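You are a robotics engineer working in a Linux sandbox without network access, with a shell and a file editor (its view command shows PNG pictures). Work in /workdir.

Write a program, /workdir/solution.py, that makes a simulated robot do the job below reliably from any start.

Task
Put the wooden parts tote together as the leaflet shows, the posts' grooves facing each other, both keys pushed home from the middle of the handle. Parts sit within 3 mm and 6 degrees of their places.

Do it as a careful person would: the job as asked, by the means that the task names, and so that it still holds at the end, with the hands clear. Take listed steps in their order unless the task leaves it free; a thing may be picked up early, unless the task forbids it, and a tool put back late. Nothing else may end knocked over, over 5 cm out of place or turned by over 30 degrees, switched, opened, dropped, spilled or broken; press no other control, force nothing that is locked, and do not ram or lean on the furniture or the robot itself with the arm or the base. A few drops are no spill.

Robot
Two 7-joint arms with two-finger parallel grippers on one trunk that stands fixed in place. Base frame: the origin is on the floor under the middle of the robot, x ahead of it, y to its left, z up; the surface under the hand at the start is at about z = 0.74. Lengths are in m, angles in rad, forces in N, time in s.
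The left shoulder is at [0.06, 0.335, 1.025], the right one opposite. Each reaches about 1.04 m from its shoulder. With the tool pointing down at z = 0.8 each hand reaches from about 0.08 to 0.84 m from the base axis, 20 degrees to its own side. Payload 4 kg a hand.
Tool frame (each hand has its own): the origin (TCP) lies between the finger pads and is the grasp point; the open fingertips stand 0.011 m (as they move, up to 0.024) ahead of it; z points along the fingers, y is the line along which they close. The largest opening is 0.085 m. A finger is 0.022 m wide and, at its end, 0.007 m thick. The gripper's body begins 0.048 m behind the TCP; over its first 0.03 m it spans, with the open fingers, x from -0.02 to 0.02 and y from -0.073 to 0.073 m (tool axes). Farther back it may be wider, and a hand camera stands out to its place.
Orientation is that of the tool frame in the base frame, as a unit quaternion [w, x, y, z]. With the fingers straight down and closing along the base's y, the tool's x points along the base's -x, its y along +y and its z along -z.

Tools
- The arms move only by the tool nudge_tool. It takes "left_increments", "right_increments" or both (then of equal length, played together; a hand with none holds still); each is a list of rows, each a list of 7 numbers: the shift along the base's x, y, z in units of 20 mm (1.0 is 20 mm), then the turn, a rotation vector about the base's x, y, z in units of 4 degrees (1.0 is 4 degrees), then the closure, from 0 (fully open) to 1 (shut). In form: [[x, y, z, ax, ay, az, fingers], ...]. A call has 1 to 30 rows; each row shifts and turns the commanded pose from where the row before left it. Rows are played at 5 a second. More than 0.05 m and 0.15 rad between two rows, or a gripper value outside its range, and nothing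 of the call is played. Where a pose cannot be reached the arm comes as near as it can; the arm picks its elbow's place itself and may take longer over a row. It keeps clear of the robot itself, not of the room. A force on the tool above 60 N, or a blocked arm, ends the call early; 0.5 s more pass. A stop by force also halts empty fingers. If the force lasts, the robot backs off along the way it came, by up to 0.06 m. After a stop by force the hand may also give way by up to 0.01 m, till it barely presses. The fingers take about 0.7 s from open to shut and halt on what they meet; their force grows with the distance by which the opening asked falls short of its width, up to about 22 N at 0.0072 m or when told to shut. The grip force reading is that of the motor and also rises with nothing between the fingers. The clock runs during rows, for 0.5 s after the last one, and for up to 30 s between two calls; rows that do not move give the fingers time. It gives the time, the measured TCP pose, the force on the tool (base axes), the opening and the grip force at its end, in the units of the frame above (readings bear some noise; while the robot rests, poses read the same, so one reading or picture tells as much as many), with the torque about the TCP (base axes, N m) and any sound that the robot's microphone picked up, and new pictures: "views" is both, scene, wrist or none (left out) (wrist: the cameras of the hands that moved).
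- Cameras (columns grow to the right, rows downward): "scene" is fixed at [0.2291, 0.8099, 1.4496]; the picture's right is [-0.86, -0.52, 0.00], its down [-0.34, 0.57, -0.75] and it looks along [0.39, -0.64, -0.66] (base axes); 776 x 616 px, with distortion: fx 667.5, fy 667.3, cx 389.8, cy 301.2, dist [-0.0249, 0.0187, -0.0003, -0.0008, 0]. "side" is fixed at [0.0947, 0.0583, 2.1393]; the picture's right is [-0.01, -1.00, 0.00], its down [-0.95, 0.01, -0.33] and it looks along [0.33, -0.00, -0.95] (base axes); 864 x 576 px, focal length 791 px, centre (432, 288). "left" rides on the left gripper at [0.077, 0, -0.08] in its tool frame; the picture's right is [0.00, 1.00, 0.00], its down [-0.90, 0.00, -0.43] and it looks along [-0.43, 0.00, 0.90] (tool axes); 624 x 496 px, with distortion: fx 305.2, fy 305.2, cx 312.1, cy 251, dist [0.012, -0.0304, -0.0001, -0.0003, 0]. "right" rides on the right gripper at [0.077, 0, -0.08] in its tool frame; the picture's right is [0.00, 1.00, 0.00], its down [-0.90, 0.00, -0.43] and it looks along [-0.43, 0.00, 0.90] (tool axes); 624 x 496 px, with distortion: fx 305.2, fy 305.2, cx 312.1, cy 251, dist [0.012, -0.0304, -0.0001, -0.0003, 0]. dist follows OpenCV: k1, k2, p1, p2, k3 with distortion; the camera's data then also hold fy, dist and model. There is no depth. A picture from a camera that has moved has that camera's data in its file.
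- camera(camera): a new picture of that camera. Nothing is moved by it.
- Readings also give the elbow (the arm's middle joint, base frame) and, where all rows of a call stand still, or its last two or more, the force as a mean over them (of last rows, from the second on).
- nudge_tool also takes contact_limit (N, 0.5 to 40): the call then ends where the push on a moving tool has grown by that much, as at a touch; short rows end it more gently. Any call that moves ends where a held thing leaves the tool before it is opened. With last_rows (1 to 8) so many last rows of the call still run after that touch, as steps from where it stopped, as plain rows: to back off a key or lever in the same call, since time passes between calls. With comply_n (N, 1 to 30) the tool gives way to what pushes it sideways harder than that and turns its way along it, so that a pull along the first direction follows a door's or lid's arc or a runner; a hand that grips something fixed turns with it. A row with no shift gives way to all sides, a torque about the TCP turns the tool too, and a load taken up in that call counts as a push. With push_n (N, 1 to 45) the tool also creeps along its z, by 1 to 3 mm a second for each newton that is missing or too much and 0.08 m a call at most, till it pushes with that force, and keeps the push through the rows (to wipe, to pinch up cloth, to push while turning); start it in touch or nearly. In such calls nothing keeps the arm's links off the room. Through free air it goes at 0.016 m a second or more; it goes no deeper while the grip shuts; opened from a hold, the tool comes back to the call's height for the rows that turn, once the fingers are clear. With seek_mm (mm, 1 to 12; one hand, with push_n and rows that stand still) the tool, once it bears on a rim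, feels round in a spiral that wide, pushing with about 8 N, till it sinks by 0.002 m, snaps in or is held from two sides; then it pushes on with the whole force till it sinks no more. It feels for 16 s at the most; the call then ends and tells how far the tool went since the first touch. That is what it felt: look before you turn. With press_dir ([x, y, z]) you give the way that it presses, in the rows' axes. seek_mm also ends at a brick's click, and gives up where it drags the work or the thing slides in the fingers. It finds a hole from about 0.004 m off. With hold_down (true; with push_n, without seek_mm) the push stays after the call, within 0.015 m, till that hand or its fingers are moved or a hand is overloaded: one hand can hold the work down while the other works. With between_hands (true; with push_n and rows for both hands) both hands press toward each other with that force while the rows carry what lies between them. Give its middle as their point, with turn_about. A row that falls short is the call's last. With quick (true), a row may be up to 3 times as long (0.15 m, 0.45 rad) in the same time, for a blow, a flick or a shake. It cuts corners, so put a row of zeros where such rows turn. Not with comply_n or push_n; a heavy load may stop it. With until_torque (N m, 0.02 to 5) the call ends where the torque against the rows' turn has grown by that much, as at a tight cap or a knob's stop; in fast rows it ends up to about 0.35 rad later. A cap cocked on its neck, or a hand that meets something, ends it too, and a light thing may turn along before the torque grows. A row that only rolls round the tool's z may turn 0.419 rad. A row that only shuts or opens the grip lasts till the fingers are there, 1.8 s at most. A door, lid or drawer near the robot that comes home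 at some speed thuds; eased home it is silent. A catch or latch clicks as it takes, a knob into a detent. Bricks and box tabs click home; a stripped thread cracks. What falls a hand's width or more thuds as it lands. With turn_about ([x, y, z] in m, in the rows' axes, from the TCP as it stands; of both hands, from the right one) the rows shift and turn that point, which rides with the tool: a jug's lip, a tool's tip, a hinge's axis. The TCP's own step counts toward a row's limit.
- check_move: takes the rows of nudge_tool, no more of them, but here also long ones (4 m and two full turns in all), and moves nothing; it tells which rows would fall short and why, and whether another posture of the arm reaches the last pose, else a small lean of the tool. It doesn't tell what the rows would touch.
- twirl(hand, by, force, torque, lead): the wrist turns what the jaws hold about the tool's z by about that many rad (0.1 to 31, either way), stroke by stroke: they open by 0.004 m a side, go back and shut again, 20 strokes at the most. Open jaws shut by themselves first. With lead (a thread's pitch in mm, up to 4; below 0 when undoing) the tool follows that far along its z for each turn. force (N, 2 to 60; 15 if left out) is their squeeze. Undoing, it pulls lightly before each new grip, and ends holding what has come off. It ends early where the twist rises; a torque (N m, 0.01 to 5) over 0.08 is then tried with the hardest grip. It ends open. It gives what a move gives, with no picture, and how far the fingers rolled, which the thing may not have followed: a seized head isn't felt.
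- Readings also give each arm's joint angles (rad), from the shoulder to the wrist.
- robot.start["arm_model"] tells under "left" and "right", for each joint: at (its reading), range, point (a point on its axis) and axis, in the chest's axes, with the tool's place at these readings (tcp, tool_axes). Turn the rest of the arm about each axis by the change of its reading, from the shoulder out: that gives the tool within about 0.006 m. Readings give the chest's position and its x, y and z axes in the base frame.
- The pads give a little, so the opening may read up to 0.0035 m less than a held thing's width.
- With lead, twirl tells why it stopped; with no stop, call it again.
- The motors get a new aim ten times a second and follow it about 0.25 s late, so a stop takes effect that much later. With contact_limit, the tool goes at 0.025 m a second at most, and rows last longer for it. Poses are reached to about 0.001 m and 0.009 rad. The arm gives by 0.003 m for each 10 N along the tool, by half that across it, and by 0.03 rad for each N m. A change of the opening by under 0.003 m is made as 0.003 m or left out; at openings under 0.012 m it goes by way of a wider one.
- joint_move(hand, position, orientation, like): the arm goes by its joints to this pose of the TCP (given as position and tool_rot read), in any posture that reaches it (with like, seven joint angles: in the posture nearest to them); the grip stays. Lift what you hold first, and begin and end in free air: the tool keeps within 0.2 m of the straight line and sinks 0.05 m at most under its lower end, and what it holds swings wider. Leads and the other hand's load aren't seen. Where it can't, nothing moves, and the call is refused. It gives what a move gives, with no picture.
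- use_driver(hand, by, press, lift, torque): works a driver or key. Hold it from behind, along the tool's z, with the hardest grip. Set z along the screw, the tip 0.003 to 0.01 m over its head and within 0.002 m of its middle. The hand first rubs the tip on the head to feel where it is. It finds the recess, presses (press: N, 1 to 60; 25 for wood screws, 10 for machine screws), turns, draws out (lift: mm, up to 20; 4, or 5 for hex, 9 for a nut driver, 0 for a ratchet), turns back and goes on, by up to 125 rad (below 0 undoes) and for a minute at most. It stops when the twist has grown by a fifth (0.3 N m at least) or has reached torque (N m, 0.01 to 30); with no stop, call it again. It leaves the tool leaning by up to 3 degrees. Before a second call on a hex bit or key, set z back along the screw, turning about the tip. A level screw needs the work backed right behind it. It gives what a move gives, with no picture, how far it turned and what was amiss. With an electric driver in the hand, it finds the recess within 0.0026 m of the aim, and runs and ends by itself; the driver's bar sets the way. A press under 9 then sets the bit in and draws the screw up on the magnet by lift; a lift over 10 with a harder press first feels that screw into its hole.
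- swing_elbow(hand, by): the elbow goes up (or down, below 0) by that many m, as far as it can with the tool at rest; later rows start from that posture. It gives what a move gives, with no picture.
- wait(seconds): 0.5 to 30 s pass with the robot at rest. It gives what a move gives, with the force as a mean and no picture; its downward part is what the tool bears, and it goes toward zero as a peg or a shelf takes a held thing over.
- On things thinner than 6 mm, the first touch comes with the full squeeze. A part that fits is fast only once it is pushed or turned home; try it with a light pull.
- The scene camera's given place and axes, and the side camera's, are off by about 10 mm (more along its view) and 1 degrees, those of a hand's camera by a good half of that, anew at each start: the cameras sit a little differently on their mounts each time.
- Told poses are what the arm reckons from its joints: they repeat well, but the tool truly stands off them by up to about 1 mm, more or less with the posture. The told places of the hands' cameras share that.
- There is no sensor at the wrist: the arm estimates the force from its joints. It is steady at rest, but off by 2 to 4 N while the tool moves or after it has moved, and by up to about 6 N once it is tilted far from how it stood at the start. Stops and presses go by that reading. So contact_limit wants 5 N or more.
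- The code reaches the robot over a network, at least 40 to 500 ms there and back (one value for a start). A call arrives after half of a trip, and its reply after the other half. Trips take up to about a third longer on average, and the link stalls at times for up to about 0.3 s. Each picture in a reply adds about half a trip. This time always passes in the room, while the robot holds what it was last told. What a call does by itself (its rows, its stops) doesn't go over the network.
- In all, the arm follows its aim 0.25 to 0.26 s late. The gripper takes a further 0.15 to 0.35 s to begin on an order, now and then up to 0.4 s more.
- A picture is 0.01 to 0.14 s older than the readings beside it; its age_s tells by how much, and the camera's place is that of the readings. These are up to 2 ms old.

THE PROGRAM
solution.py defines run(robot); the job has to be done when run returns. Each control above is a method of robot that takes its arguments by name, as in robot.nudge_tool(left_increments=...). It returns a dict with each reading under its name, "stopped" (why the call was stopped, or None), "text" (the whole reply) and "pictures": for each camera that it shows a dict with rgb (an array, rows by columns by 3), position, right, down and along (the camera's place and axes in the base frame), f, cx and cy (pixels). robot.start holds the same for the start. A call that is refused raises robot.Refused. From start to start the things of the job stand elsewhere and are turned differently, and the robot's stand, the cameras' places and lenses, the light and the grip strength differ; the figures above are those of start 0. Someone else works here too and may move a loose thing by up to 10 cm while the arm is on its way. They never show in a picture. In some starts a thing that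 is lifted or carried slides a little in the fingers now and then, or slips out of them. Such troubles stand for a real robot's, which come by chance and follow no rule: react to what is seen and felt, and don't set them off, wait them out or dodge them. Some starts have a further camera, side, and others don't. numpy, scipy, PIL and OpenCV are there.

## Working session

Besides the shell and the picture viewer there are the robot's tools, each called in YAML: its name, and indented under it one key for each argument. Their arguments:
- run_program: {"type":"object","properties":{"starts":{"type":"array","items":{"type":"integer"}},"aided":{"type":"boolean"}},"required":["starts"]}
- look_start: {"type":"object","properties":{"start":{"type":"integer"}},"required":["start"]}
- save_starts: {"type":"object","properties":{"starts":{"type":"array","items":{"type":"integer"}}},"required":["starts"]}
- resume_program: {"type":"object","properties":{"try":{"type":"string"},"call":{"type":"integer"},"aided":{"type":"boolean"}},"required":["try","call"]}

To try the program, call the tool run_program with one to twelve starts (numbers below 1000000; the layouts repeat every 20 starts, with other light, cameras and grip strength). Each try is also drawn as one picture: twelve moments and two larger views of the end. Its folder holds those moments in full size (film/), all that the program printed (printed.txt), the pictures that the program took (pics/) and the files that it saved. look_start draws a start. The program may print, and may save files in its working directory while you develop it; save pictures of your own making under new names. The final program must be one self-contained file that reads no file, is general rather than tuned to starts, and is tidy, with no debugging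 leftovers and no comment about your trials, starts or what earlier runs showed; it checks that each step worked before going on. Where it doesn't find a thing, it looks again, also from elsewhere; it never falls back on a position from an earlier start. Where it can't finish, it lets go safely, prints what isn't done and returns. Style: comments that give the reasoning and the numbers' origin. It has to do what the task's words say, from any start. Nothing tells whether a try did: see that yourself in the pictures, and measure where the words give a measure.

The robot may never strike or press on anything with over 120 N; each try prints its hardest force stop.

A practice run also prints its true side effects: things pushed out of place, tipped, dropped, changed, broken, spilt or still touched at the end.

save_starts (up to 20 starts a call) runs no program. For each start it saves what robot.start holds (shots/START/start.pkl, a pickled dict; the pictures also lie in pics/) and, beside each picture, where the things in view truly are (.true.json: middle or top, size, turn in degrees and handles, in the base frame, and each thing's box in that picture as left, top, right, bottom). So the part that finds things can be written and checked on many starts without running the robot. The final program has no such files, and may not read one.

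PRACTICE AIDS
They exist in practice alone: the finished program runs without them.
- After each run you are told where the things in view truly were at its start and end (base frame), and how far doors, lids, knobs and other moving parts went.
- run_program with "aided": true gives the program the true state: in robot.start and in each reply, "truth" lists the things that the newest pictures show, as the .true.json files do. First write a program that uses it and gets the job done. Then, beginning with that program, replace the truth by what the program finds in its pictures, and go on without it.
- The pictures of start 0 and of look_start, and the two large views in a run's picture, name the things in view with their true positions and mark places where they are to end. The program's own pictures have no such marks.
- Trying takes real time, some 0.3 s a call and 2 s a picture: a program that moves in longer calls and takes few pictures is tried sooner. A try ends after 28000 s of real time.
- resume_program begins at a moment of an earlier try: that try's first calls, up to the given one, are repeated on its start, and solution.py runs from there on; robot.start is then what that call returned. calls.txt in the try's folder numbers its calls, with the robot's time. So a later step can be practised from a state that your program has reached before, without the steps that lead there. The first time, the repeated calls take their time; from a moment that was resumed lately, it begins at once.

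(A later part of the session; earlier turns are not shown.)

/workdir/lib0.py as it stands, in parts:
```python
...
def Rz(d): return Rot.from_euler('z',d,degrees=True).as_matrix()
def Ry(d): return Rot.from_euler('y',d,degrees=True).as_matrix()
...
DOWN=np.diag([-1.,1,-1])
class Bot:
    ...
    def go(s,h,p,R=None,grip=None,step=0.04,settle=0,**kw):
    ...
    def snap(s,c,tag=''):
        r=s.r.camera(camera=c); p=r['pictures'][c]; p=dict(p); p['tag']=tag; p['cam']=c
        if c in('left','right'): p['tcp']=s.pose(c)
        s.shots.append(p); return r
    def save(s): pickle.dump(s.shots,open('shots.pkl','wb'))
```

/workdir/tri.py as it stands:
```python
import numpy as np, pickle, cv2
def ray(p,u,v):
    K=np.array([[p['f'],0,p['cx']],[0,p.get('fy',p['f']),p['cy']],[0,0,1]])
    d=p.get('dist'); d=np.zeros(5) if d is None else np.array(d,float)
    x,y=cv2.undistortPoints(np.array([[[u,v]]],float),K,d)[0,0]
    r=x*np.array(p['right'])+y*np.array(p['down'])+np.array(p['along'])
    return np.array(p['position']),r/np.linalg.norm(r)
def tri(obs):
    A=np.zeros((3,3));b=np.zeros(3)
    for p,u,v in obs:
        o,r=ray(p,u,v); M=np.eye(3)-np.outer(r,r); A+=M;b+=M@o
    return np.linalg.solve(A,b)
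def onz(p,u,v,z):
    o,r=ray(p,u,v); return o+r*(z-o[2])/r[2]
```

View /workdir/v/a.png

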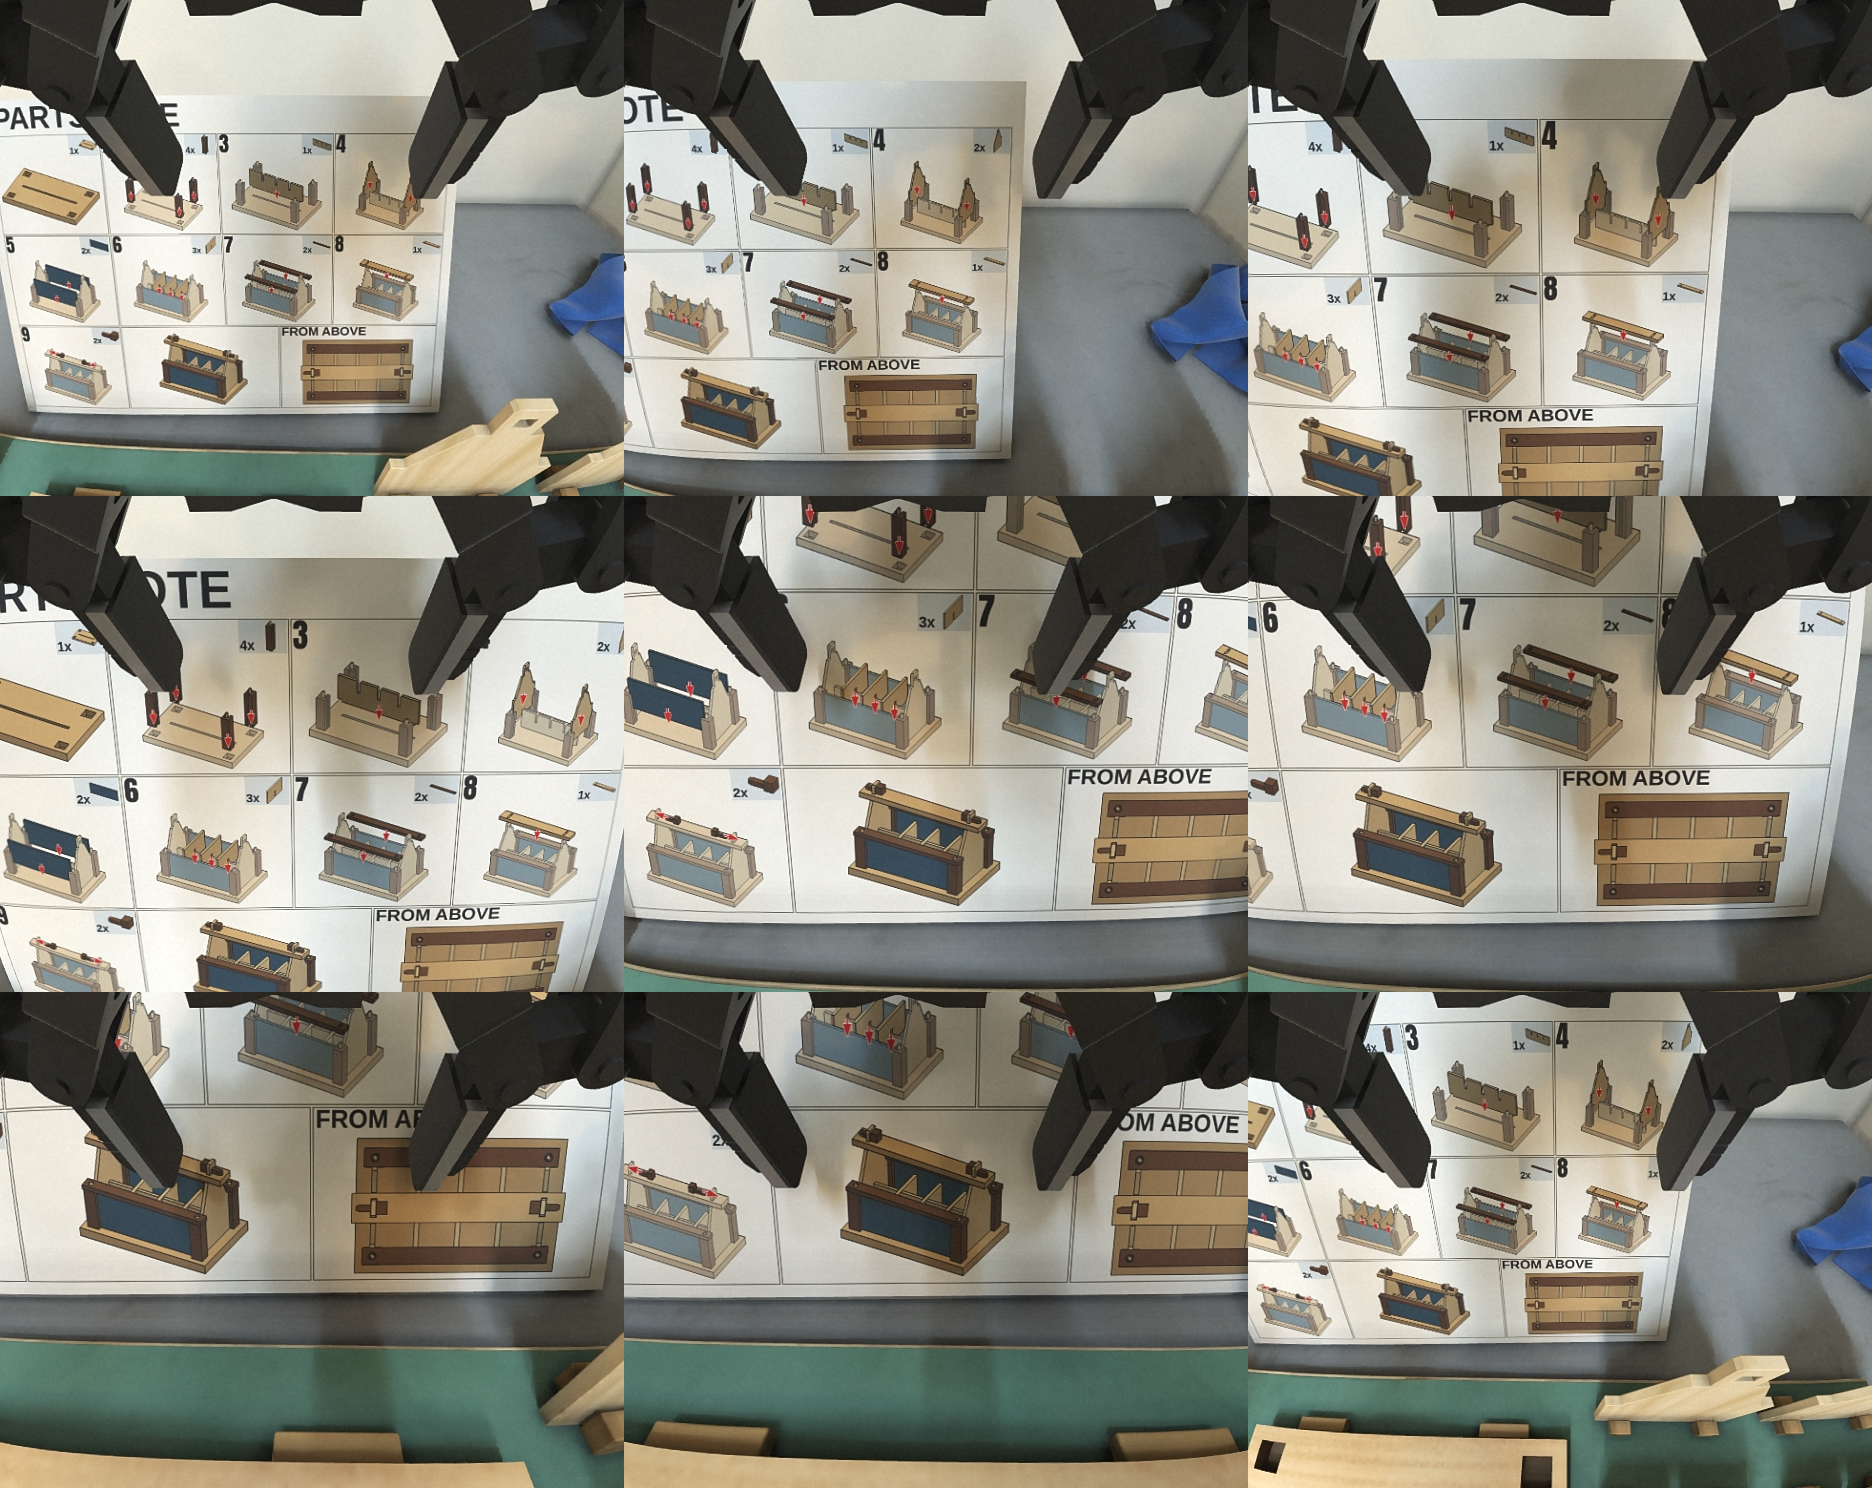

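```bash
cd /workdir; cat lib0.py > solution.py; cat >> solution.py <<'E'
def run(robot):
    b=Bot(robot)
    def view(h,p,yaw,tilt=0,tag=''):
        b.go(h,p,Rz(yaw)@Ry(-tilt)@DOWN,settle=2); b.snap(h,tag)
    b.go('right',[0.40,-0.45,1.08],DOWN)
    L='left'
    view(L,[0.45,0.015,0.98],0,tag='base')
    view(L,[0.48,0.015,0.86],0,tag='base')
    view(L,[0.47,0.11,0.80],0,tag='socket')
    view(L,[0.37,0.10,0.80],0,tag='handle')
    view(L,[0.37,0.21,0.81],0,tag='rail')
    view(L,[0.45,0.305,0.90],0,20,tag='side')
    view(L,[0.56,0.305,0.90],0,20,tag='long')
    view(L,[0.60,0.305,0.87],0,0,tag='long')
    view(L,[0.50,0.25,0.93],45,0,tag='left45')
    view(L,[0.52,0.22,0.88],90,0,tag='left90')
    view(L,[0.50,0.03,0.90],90,0,tag='base90')
    view(L,[0.50,0.03,0.90],-90,0,tag='base-90')
    view(L,[0.50,0.10,0.81],-90,0,tag='base-90')
    view(L,[0.40,0.30,1.0],0,0,tag='left')
    R='right'
    view(R,[0.45,-0.26,1.0],0,tag='right')
    view(R,[0.40,-0.20,0.90],0,-20,tag='posts')
    view(R,[0.40,-0.32,0.90],0,-20,tag='posts')
    view(R,[0.33,-0.32,0.90],0,10,tag='posts')
    view(R,[0.50,-0.325,0.88],0,10,tag='keys')
    view(R,[0.49,-0.325,0.795],0,0,tag='keys')
    b.go(R,[0.49,-0.325,0.90])
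    view(R,[0.55,-0.325,0.90],0,35,tag='end')
    view(R,[0.57,-0.325,0.96],0,35,tag='end')
    view(R,[0.50,-0.36,0.96],90,0,tag='r90')
    view(R,[0.45,-0.38,0.89],90,10,tag='r90')
    view(R,[0.45,-0.2,0.96],-90,0,tag='r-90')
    view(R,[0.47,-0.0,0.93],0,0,tag='base')
    view(R,[0.47,-0.0,0.93],90,0,tag='base')
    b.save()
E
```

```text
(no output)
```

run_program:
  starts: [9]

```text
start 9: the program ran to its end; ended at 66 s after 56 calls; force stops 0; side effects: none; picture: runs/003_start9/film.png
truly, at the start (base frame, m): grooved post middle [0.385, -0.17, 0.807], turned -90.0 degrees; grooved post middle [0.385, -0.23, 0.807], turned 0.0 degrees; grooved post middle [0.385, -0.29, 0.807], turned -90.0 degrees; grooved post middle [0.385, -0.35, 0.807], turned -180.0 degrees; long divider middle [0.615, 0.305, 0.787], turned -90.0 degrees; tall end panel middle [0.615, -0.185, 0.839], turned -90.0 degrees; side panel middle [0.56, 0.305, 0.793], turned -90.0 degrees; top rail middle [0.435, 0.305, 0.766], turned -90.0 degrees; handle key middle [0.486, -0.295, 0.762], turned 0.0 degrees; tall end panel middle [0.615, -0.325, 0.839], turned -90.0 degrees; side panel middle [0.505, 0.305, 0.793], turned -90.0 degrees; top rail middle [0.375, 0.305, 0.766], turned -90.0 degrees; handle key middle [0.486, -0.355, 0.762], turned 0.0 degrees; short divider middle [0.55, -0.185, 0.784], turned -90.0 degrees; short divider middle [0.55, -0.325, 0.784], turned -90.0 degrees; short divider middle [0.485, -0.185, 0.784], turned -90.0 degrees
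truly, at the end (base frame, m): grooved post middle [0.385, -0.17, 0.807], turned -90.0 degrees; grooved post middle [0.385, -0.23, 0.807], turned 0.0 degrees; grooved post middle [0.385, -0.29, 0.807], turned -90.0 degrees; grooved post middle [0.385, -0.35, 0.807], turned -180.0 degrees; long divider middle [0.615, 0.305, 0.787], turned -90.0 degrees; tall end panel middle [0.615, -0.185, 0.839], turned -90.0 degrees; side panel middle [0.56, 0.305, 0.793], turned -90.0 degrees; top rail middle [0.435, 0.305, 0.766], turned -90.0 degrees; handle key middle [0.486, -0.295, 0.762], turned 0.0 degrees; tall end panel middle [0.615, -0.325, 0.839], turned -90.0 degrees; side panel middle [0.505, 0.305, 0.793], turned -90.0 degrees; top rail middle [0.375, 0.305, 0.766], turned -90.0 degrees; handle key middle [0.486, -0.355, 0.762], turned 0.0 degrees; short divider middle [0.55, -0.185, 0.784], turned -90.0 degrees; short divider middle [0.55, -0.325, 0.784], turned -90.0 degrees; short divider middle [0.485, -0.185, 0.784], turned -90.0 degrees
8.0 None F [-0.2, -0.5, 0.8] q [0.082, 1.51, -2.042, 1.407, 1.587, 2.044, 3.051]
left go [0.4 0.3 1. ] err mm [ 0.6 -0.2 -0.8] deg [-0.34  0.11 -0.23] t 31.2 None F [-0.8, 0.0, -0.5] q [-0.805, 0.997, -1.939, 1.843, 0.909, 1.712, 1.946]
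right go [ 0.45 -0.26  1.  ] err mm [-0.4  0.4  0.7] deg [0. 0. 0.] t 33.5 None F [-3.4, 0.9, -0.4] q [0.864, 0.33, 0.922, 1.737, -0.278, 1.216, -3.012]
right go [ 0.4 -0.2  0.9] err mm [-0.2  0.3  0.1] deg [ 0.17  0.15 -0.38] t 35.3 None F [-0.8, -0.6, 0.7] q [0.819, 0.661, 0.857, 1.714, -0.492, 1.381, -2.939]
right go [ 0.4  -0.32  0.9 ] err mm [ 0.4 -0.4  0. ] deg [-0.07 -0.19  0.25] t 37.1 None F [-3.4, 1.0, -0.3] q [0.602, 0.634, 0.897, 1.782, -0.4, 1.318, -2.688]
right go [ 0.33 -0.32  0.9 ] err mm [ 0.3  0.3 -0.3] deg [0.11 0.36 0.01] t 39.4 None F [-0.3, 1.0, 0.9] q [1.267, 0.033, 1.293, 2.429, -0.073, 0.536, -3.056]
right go [ 0.5   -0.325  0.88 ] err mm [-0.2 -0.3 -0.1] deg [-0.11 -0.1  -0.01] t 41.7 None F [-1.8, 0.8, 0.5] q [0.656, 0.527, 0.909, 1.988, -0.668, 0.738, -2.508]
right go [ 0.49  -0.325  0.795] err mm [-0.5 -0.1  0.6] deg [-0.23 -0.11 -0.11] t 43.3 None F [-2.1, 0.8, 1.3] q [0.531, 0.752, 0.789, 1.92, -0.749, 0.789, -2.463]
right go [ 0.49  -0.325  0.9  ] err mm [ 0.2 -0.4  0. ] deg [ 0.11 -0.23  0.  ] t 44.6 None F [-1.5, 0.4, 0.0] q [0.642, 0.583, 0.951, 1.815, -0.548, 1.028, -2.62]
right go [ 0.55  -0.325  0.9  ] err mm [0.4 0.7 0.2] deg [-0.07  0.45 -0.14] t 47.7 None F [-1.9, -1.0, -0.4] q [0.923, 0.679, 1.332, 2.248, -1.66, 0.714, -1.62]
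right go [ 0.57  -0.325  0.96 ] err mm [ 0.2 -1.1  0. ] deg [ 0.04 -0.17  0.25] t 49.1 None F [-0.9, 0.6, 0.0] q [0.993, 0.579, 1.426, 2.114, -1.353, 0.709, -1.902]
right go [ 0.5  -0.36  0.96] err mm [-0.2  0.5 -0.4] deg [-0.08  0.24  0.  ] t 52.7 None F [-1.3, -0.1, 1.2] q [0.653, 0.585, 1.141, 1.677, -0.555, 1.25, -0.96]
right go [ 0.45 -0.38  0.89] err mm [-0.1  0.4  0.4] deg [-0.02 -0.24 -0.1 ] t 54.3 None F [-1.7, 1.1, -0.6] q [0.435, 0.583, 1.025, 1.922, -0.73, 1.117, -0.635]
right go [ 0.45 -0.2   0.96] err mm [  0.1 -34.3 -13.9] deg [-0.08 -3.05 34.66] t 59.4 None F [-2.6, -0.2, 0.0] q [0.991, 1.351, 2.19, 1.88, -1.182, 2.051, -3.061]
right go [ 0.47 -0.    0.93] err mm [-0.6  0.5  0.4] deg [ 0.   -0.23  0.  ] t 62.0 None F [-1.9, 1.5, 0.7] q [1.33, 1.21, 1.785, 1.422, -1.234, 1.819, -2.967]
right go [ 0.47 -0.    0.93] err mm [-0.3 -0.1  0.7] deg [-0.16  0.    0.  ] t 65.7 None F [-3.4, 2.1, -1.3] q [1.335, 1.035, 1.524, 1.419, -1.031, 1.607, -1.491]
```

```bash
cd /workdir; head -14 runs/003_start9/printed.txt; cat > mont.py <<'E'
import pickle,sys
from PIL import Image, ImageDraw
def mont(imgs,out,cols=3,scale=1,labels=None):
    w,h=int(imgs[0].shape[1]*scale),int(imgs[0].shape[0]*scale)
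    W=Image.new('RGB',(w*cols,h*((len(imgs)+cols-1)//cols)))
    for i,a in enumerate(imgs):
        im=Image.fromarray(a).resize((w,h),Image.LANCZOS)
        if labels is not None: ImageDraw.Draw(im).text((w//2-20,h-14),str(labels[i]),fill=(255,255,0))
        W.paste(im,((i%cols)*w,(i//cols)*h))
    W.save(out)
if __name__=='__main__':
    S=pickle.load(open(sys.argv[1],'rb')); idx=[int(a) for a in sys.argv[3:]]
    mont([S[i]['rgb'] for i in idx],sys.argv[2],labels=[f"{i} {S[i].get('tag')}" for i in idx])
E
python3 mont.py runs/003_start9/shots.pkl v/a.png 0 1 2 3 4 5 6 7 9; python3 mont.py runs/003_start9/shots.pkl v/b.png 15 16 17 18 19 20 21 22 23
```

```text
right go [ 0.4  -0.45  1.08] err mm [-0.6 -0.7 -0.5] deg [ 0.11 -0.34  0.11] t 1.4 None F [-0.9, 1.9, 1.2] q [0.564, 0.164, 1.086, 1.653, -0.152, 1.408, -2.601]
left go [0.45  0.015 0.98 ] err mm [-0.3 -0.1  0. ] deg [0. 0. 0.] t 2.5 None F [-0.5, 0.1, 0.7] q [0.504, 0.527, -0.286, 1.389, 0.15, 1.246, 2.34]
left go [0.48  0.015 0.86 ] err mm [ 0.2 -0.3 -0.1] deg [0. 0. 0.] t 4.3 None F [0.1, 0.3, -0.3] q [0.483, 0.712, -0.269, 1.484, 0.211, 0.976, 2.334]
left go [0.47 0.11 0.8 ] err mm [-0.1  0.2  0.4] deg [0. 0. 0.] t 6.0 None F [-0.5, 0.1, 1.4] q [0.33, 0.7, -0.243, 1.763, 0.239, 0.707, 2.442]
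left go [0.37 0.1  0.8 ] err mm [0.2 0.3 0.2] deg [0.   0.   0.11] t 7.6 None F [0.3, 0.4, 0.6] q [0.478, 0.583, -0.215, 2.033, 0.227, 0.548, 2.286]
left go [0.37 0.21 0.81] err mm [-0.6  0.  -0.2] deg [0. 0. 0.] t 9.2 None F [-0.2, -0.3, 0.4] q [0.164, 0.49, -0.265, 2.197, 0.267, 0.485, 2.503]
left go [0.45  0.305 0.9  ] err mm [0.6 0.3 0.5] deg [ 0.13  0.08 -0.09] t 11.0 None F [-0.2, -0.2, 0.4] q [-0.162, 0.23, -0.288, 2.241, 0.302, 0.349, 2.768]
left go [0.56  0.305 0.9  ] err mm [ 0.3 -0.2 -0.5] deg [-0.34 -0.15 -0.06] t 12.7 None F [0.1, 0.4, 0.7] q [-0.161, 0.436, -0.295, 1.922, 0.332, 0.468, 2.784]
left go [0.6   0.305 0.87 ] err mm [-0.4  0.   0.2] deg [ 0.23 -0.23 -0.23] t 14.3 None F [-0.2, -0.7, 1.3] q [-0.143, 0.735, -0.335, 1.412, 0.264, 1.035, 2.899]
left go [0.5  0.25 0.93] err mm [ 0.   0.  -0.3] deg [-0.04  0.11  0.03] t 16.7 None F [0.1, 0.3, -0.6] q [0.042, 0.456, -0.192, 1.677, 0.096, 1.021, 2.089]
left go [0.52 0.22 0.88] err mm [ 0.4 -0.1 -0.1] deg [-0.08  0.08  0.  ] t 19.1 None F [-1.5, -0.8, 1.1] q [0.248, 0.562, 0.026, 1.663, -0.021, 0.918, 1.356]
left go [0.5  0.03 0.9 ] err mm [-0.4 -0.6 -0.1] deg [-0.08  0.08  0.  ] t 21.2 None F [-0.1, -0.4, -0.9] q [0.613, 0.654, 0.028, 1.41, -0.021, 1.079, 0.991]
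left go [0.5  0.03 0.9 ] err mm [-0.1 -0.3 -0.6] deg [-0.24  0.08  9.41] t 27.2 None F [-0.2, -0.5, 0.5] q [0.093, 1.504, -2.047, 1.389, 1.59, 2.047, 3.054]
left go [0.5  0.1  0.81] err mm [ -1.2 -66.3  86.2] deg [-0.16 -0.    9.33] t 28.0 None F [-0.2, -0.5, 0.8] q [0.082, 1.51, -2.042, 1.407, 1.587, 2.044, 3.051]
```

View /workdir/v/a.png

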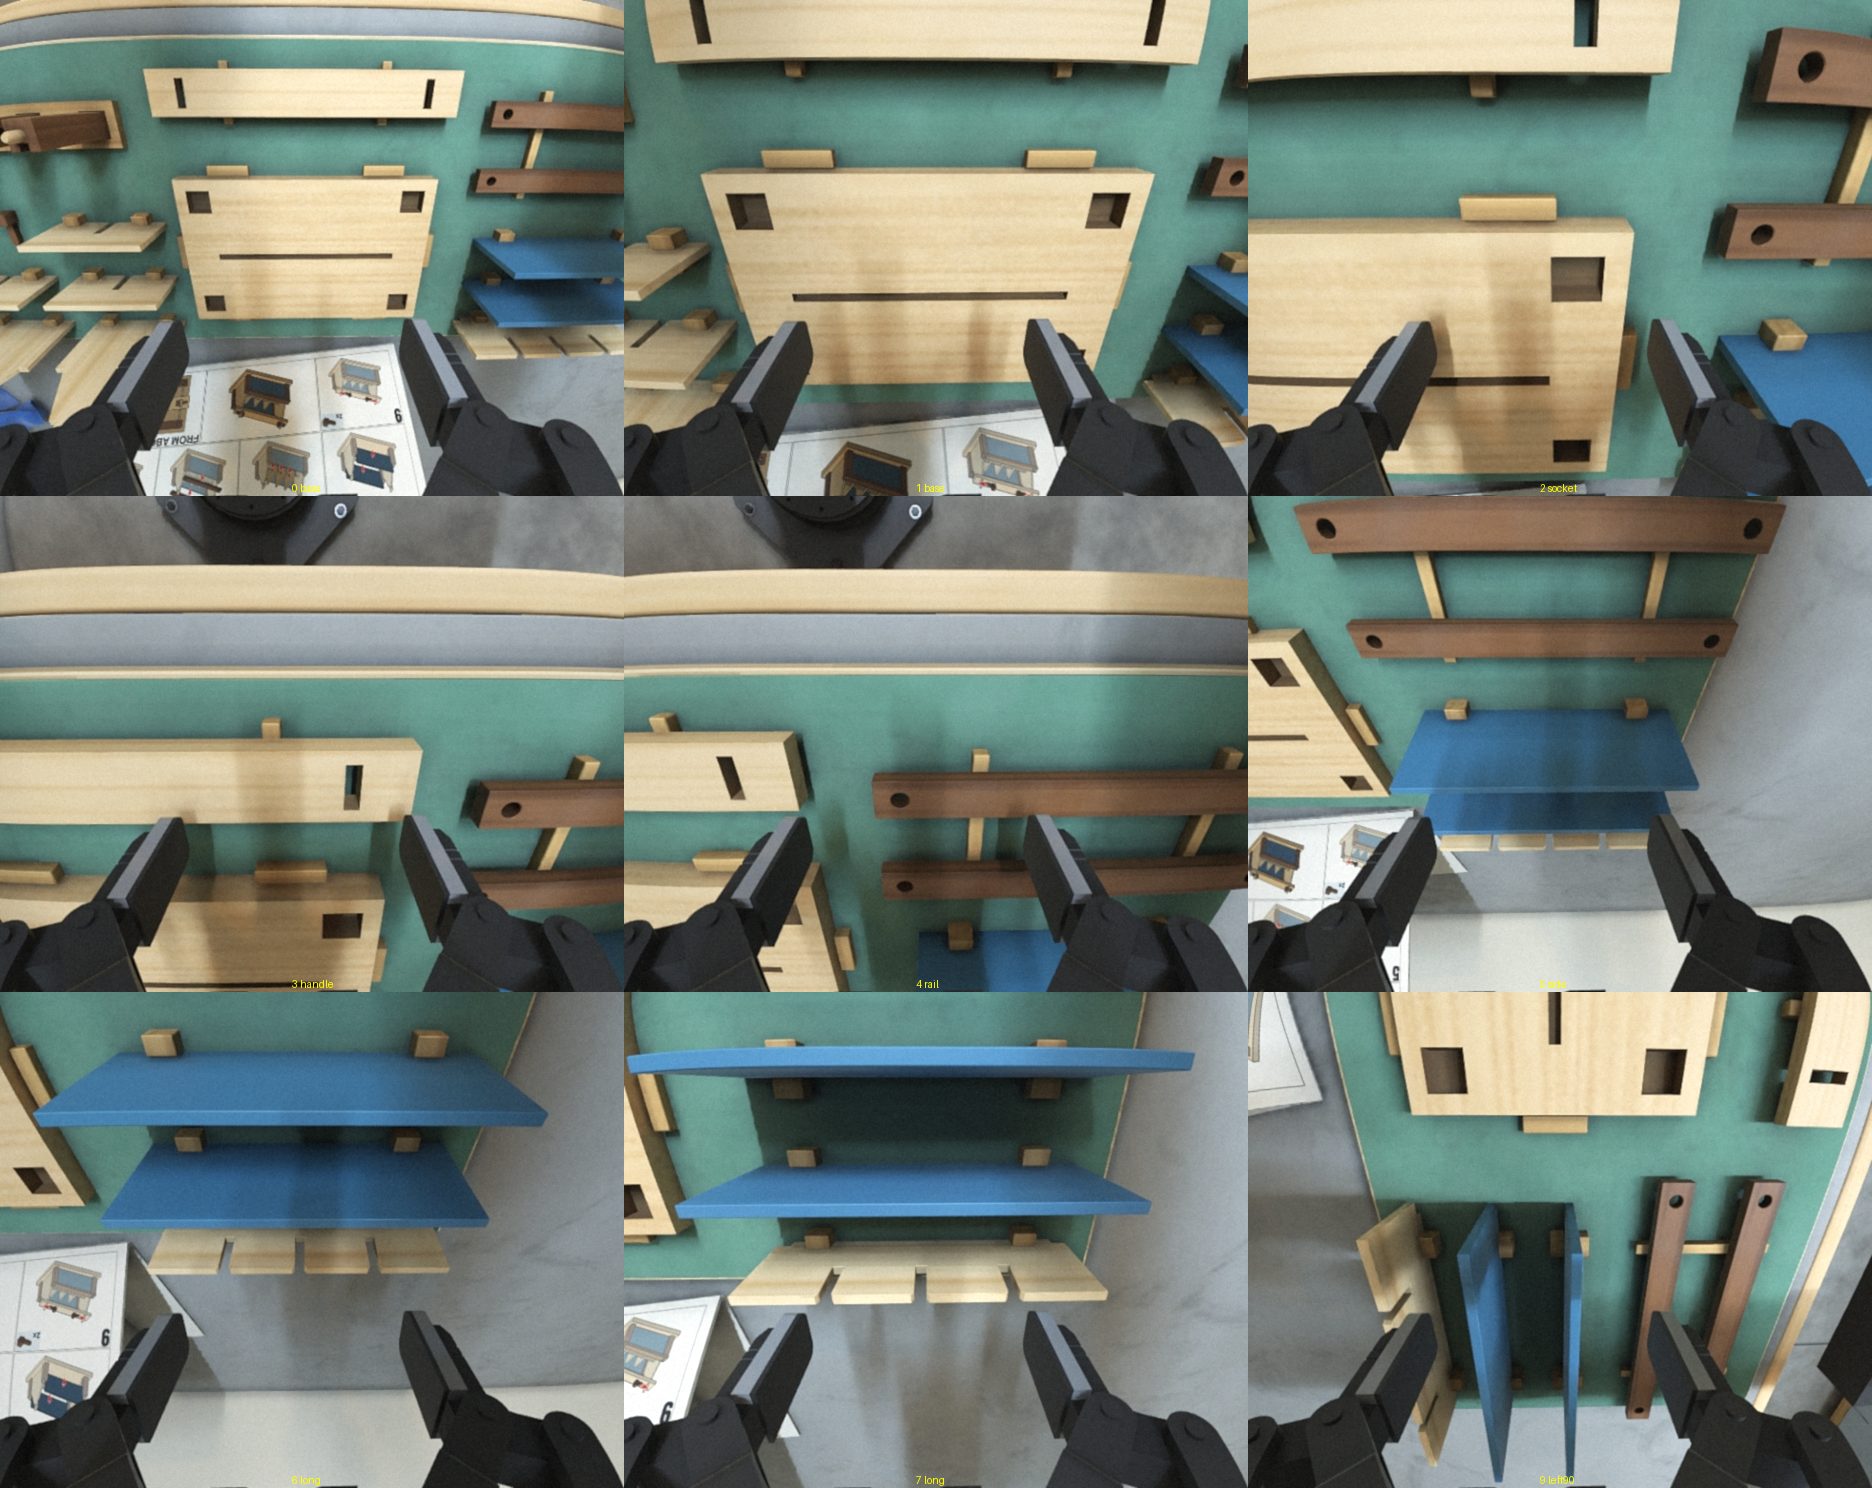

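View /workdir/v/b.png

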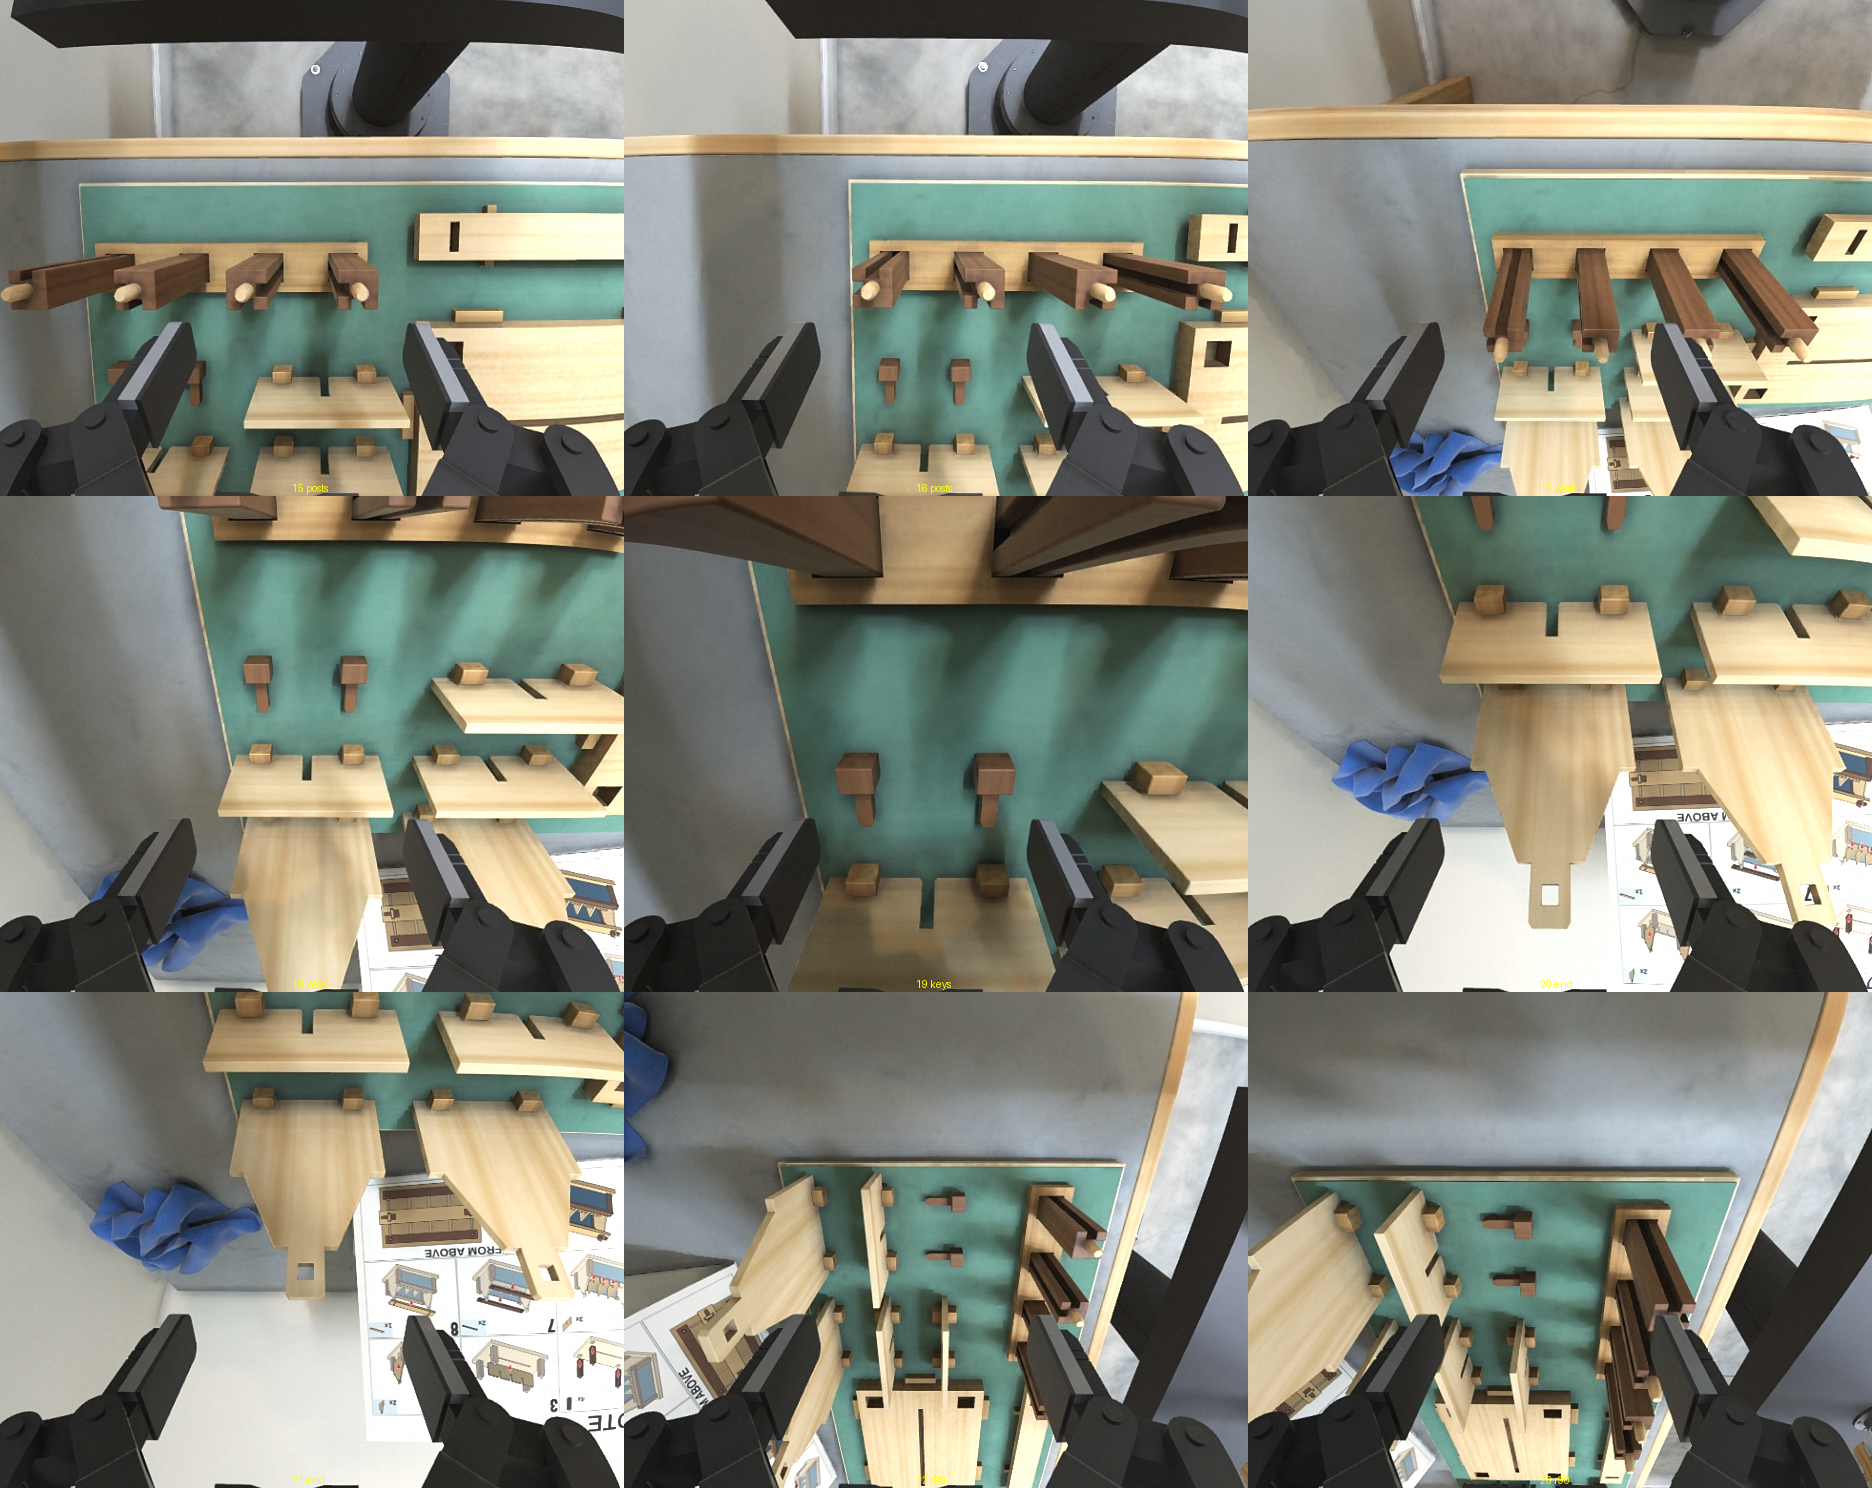

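```bash
cd /workdir; cat > crop.py <<'E'
import pickle,sys,numpy as np
from PIL import Image, ImageDraw
def crop(a,x0,y0,w,h,s,gamma=1.0):
    a=(255*(a/255.)**gamma).astype(np.uint8)
    im=Image.fromarray(a).crop((x0,y0,x0+w,y0+h)).resize((w*s,h*s),Image.BICUBIC)
    d=ImageDraw.Draw(im)
    st=10 if s>=5 else 20
    for x in range((x0+st-1)//st*st,x0+w,st): d.line([((x-x0+.5)*s,0),((x-x0+.5)*s,6)],fill=(255,0,0)); d.text(((x-x0)*s-6,7),str(x),fill=(255,0,0))
    for y in range((y0+st-1)//st*st,y0+h,st): d.line([(0,(y-y0+.5)*s),(6,(y-y0+.5)*s)],fill=(255,0,0)); d.text((8,(y-y0)*s-3),str(y),fill=(255,0,0))
    return im
def sheet(ims,out,W=1600):
    x=y=0;rh=0;pos=[]
    for im in ims:
        if x+im.width>W: x=0;y+=rh;rh=0
        pos.append((x,y)); x+=im.width; rh=max(rh,im.height)
    S=Image.new('RGB',(max(p[0]+i.width for p,i in zip(pos,ims)),y+rh))
    for p,im in zip(pos,ims): S.paste(im,p)
    S.save(out)
E
python3 -c "
from crop import *
S=pickle.load(open('runs/003_start9/shots.pkl','rb'))
sheet([crop(S[15]['rgb'],210,240,180,80,8,.6),crop(S[19]['rgb'],200,245,80,95,6,.6),crop(S[20]['rgb'],250,345,100,95,6),crop(S[23]['rgb'],220,200,80,55,6,.6),crop(S[2]['rgb'],290,240,80,70,6,.6),crop(S[7]['rgb'],140,235,180,85,6)],'v/a.png')
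from tri import *
def T(*o): print(np.round(tri([(S[i],u,v) for i,u,v in o]),4))
T((0,173,179),(1,77,174))
T((0,438,180),(1,530,174),(2,386,233),(9,448,123))
T((0,416,319),(2,358,471),(9,163,122))
T((2,304,258),(1,467,193))
T((2,357,257),(1,507,193))
T((2,353,301),(1,496,229))
T((2,302,381),(1,442,295))
T((3,422,254),(0,463,72))
T((3,411,324),(0,457,118))
T((3,353,291),(0,429,94))
T((4,275,304),(3,511,313))
T((4,281,390),(5,126,145))
"

```

```text
[ 0.4373 -0.1178  0.7664]
[0.4401 0.1452 0.7567]
[0.6111 0.1456 0.7588]
[0.451  0.1065 0.7637]
[0.4501 0.129  0.7653]
[0.4727 0.1286 0.7648]
[0.5214 0.1045 0.7654]
[0.3469 0.1425 0.7694]
[0.3823 0.1437 0.7693]
[0.364  0.1161 0.7699]
[0.3799 0.192  0.7661]
[0.4389 0.1915 0.769 ]
```

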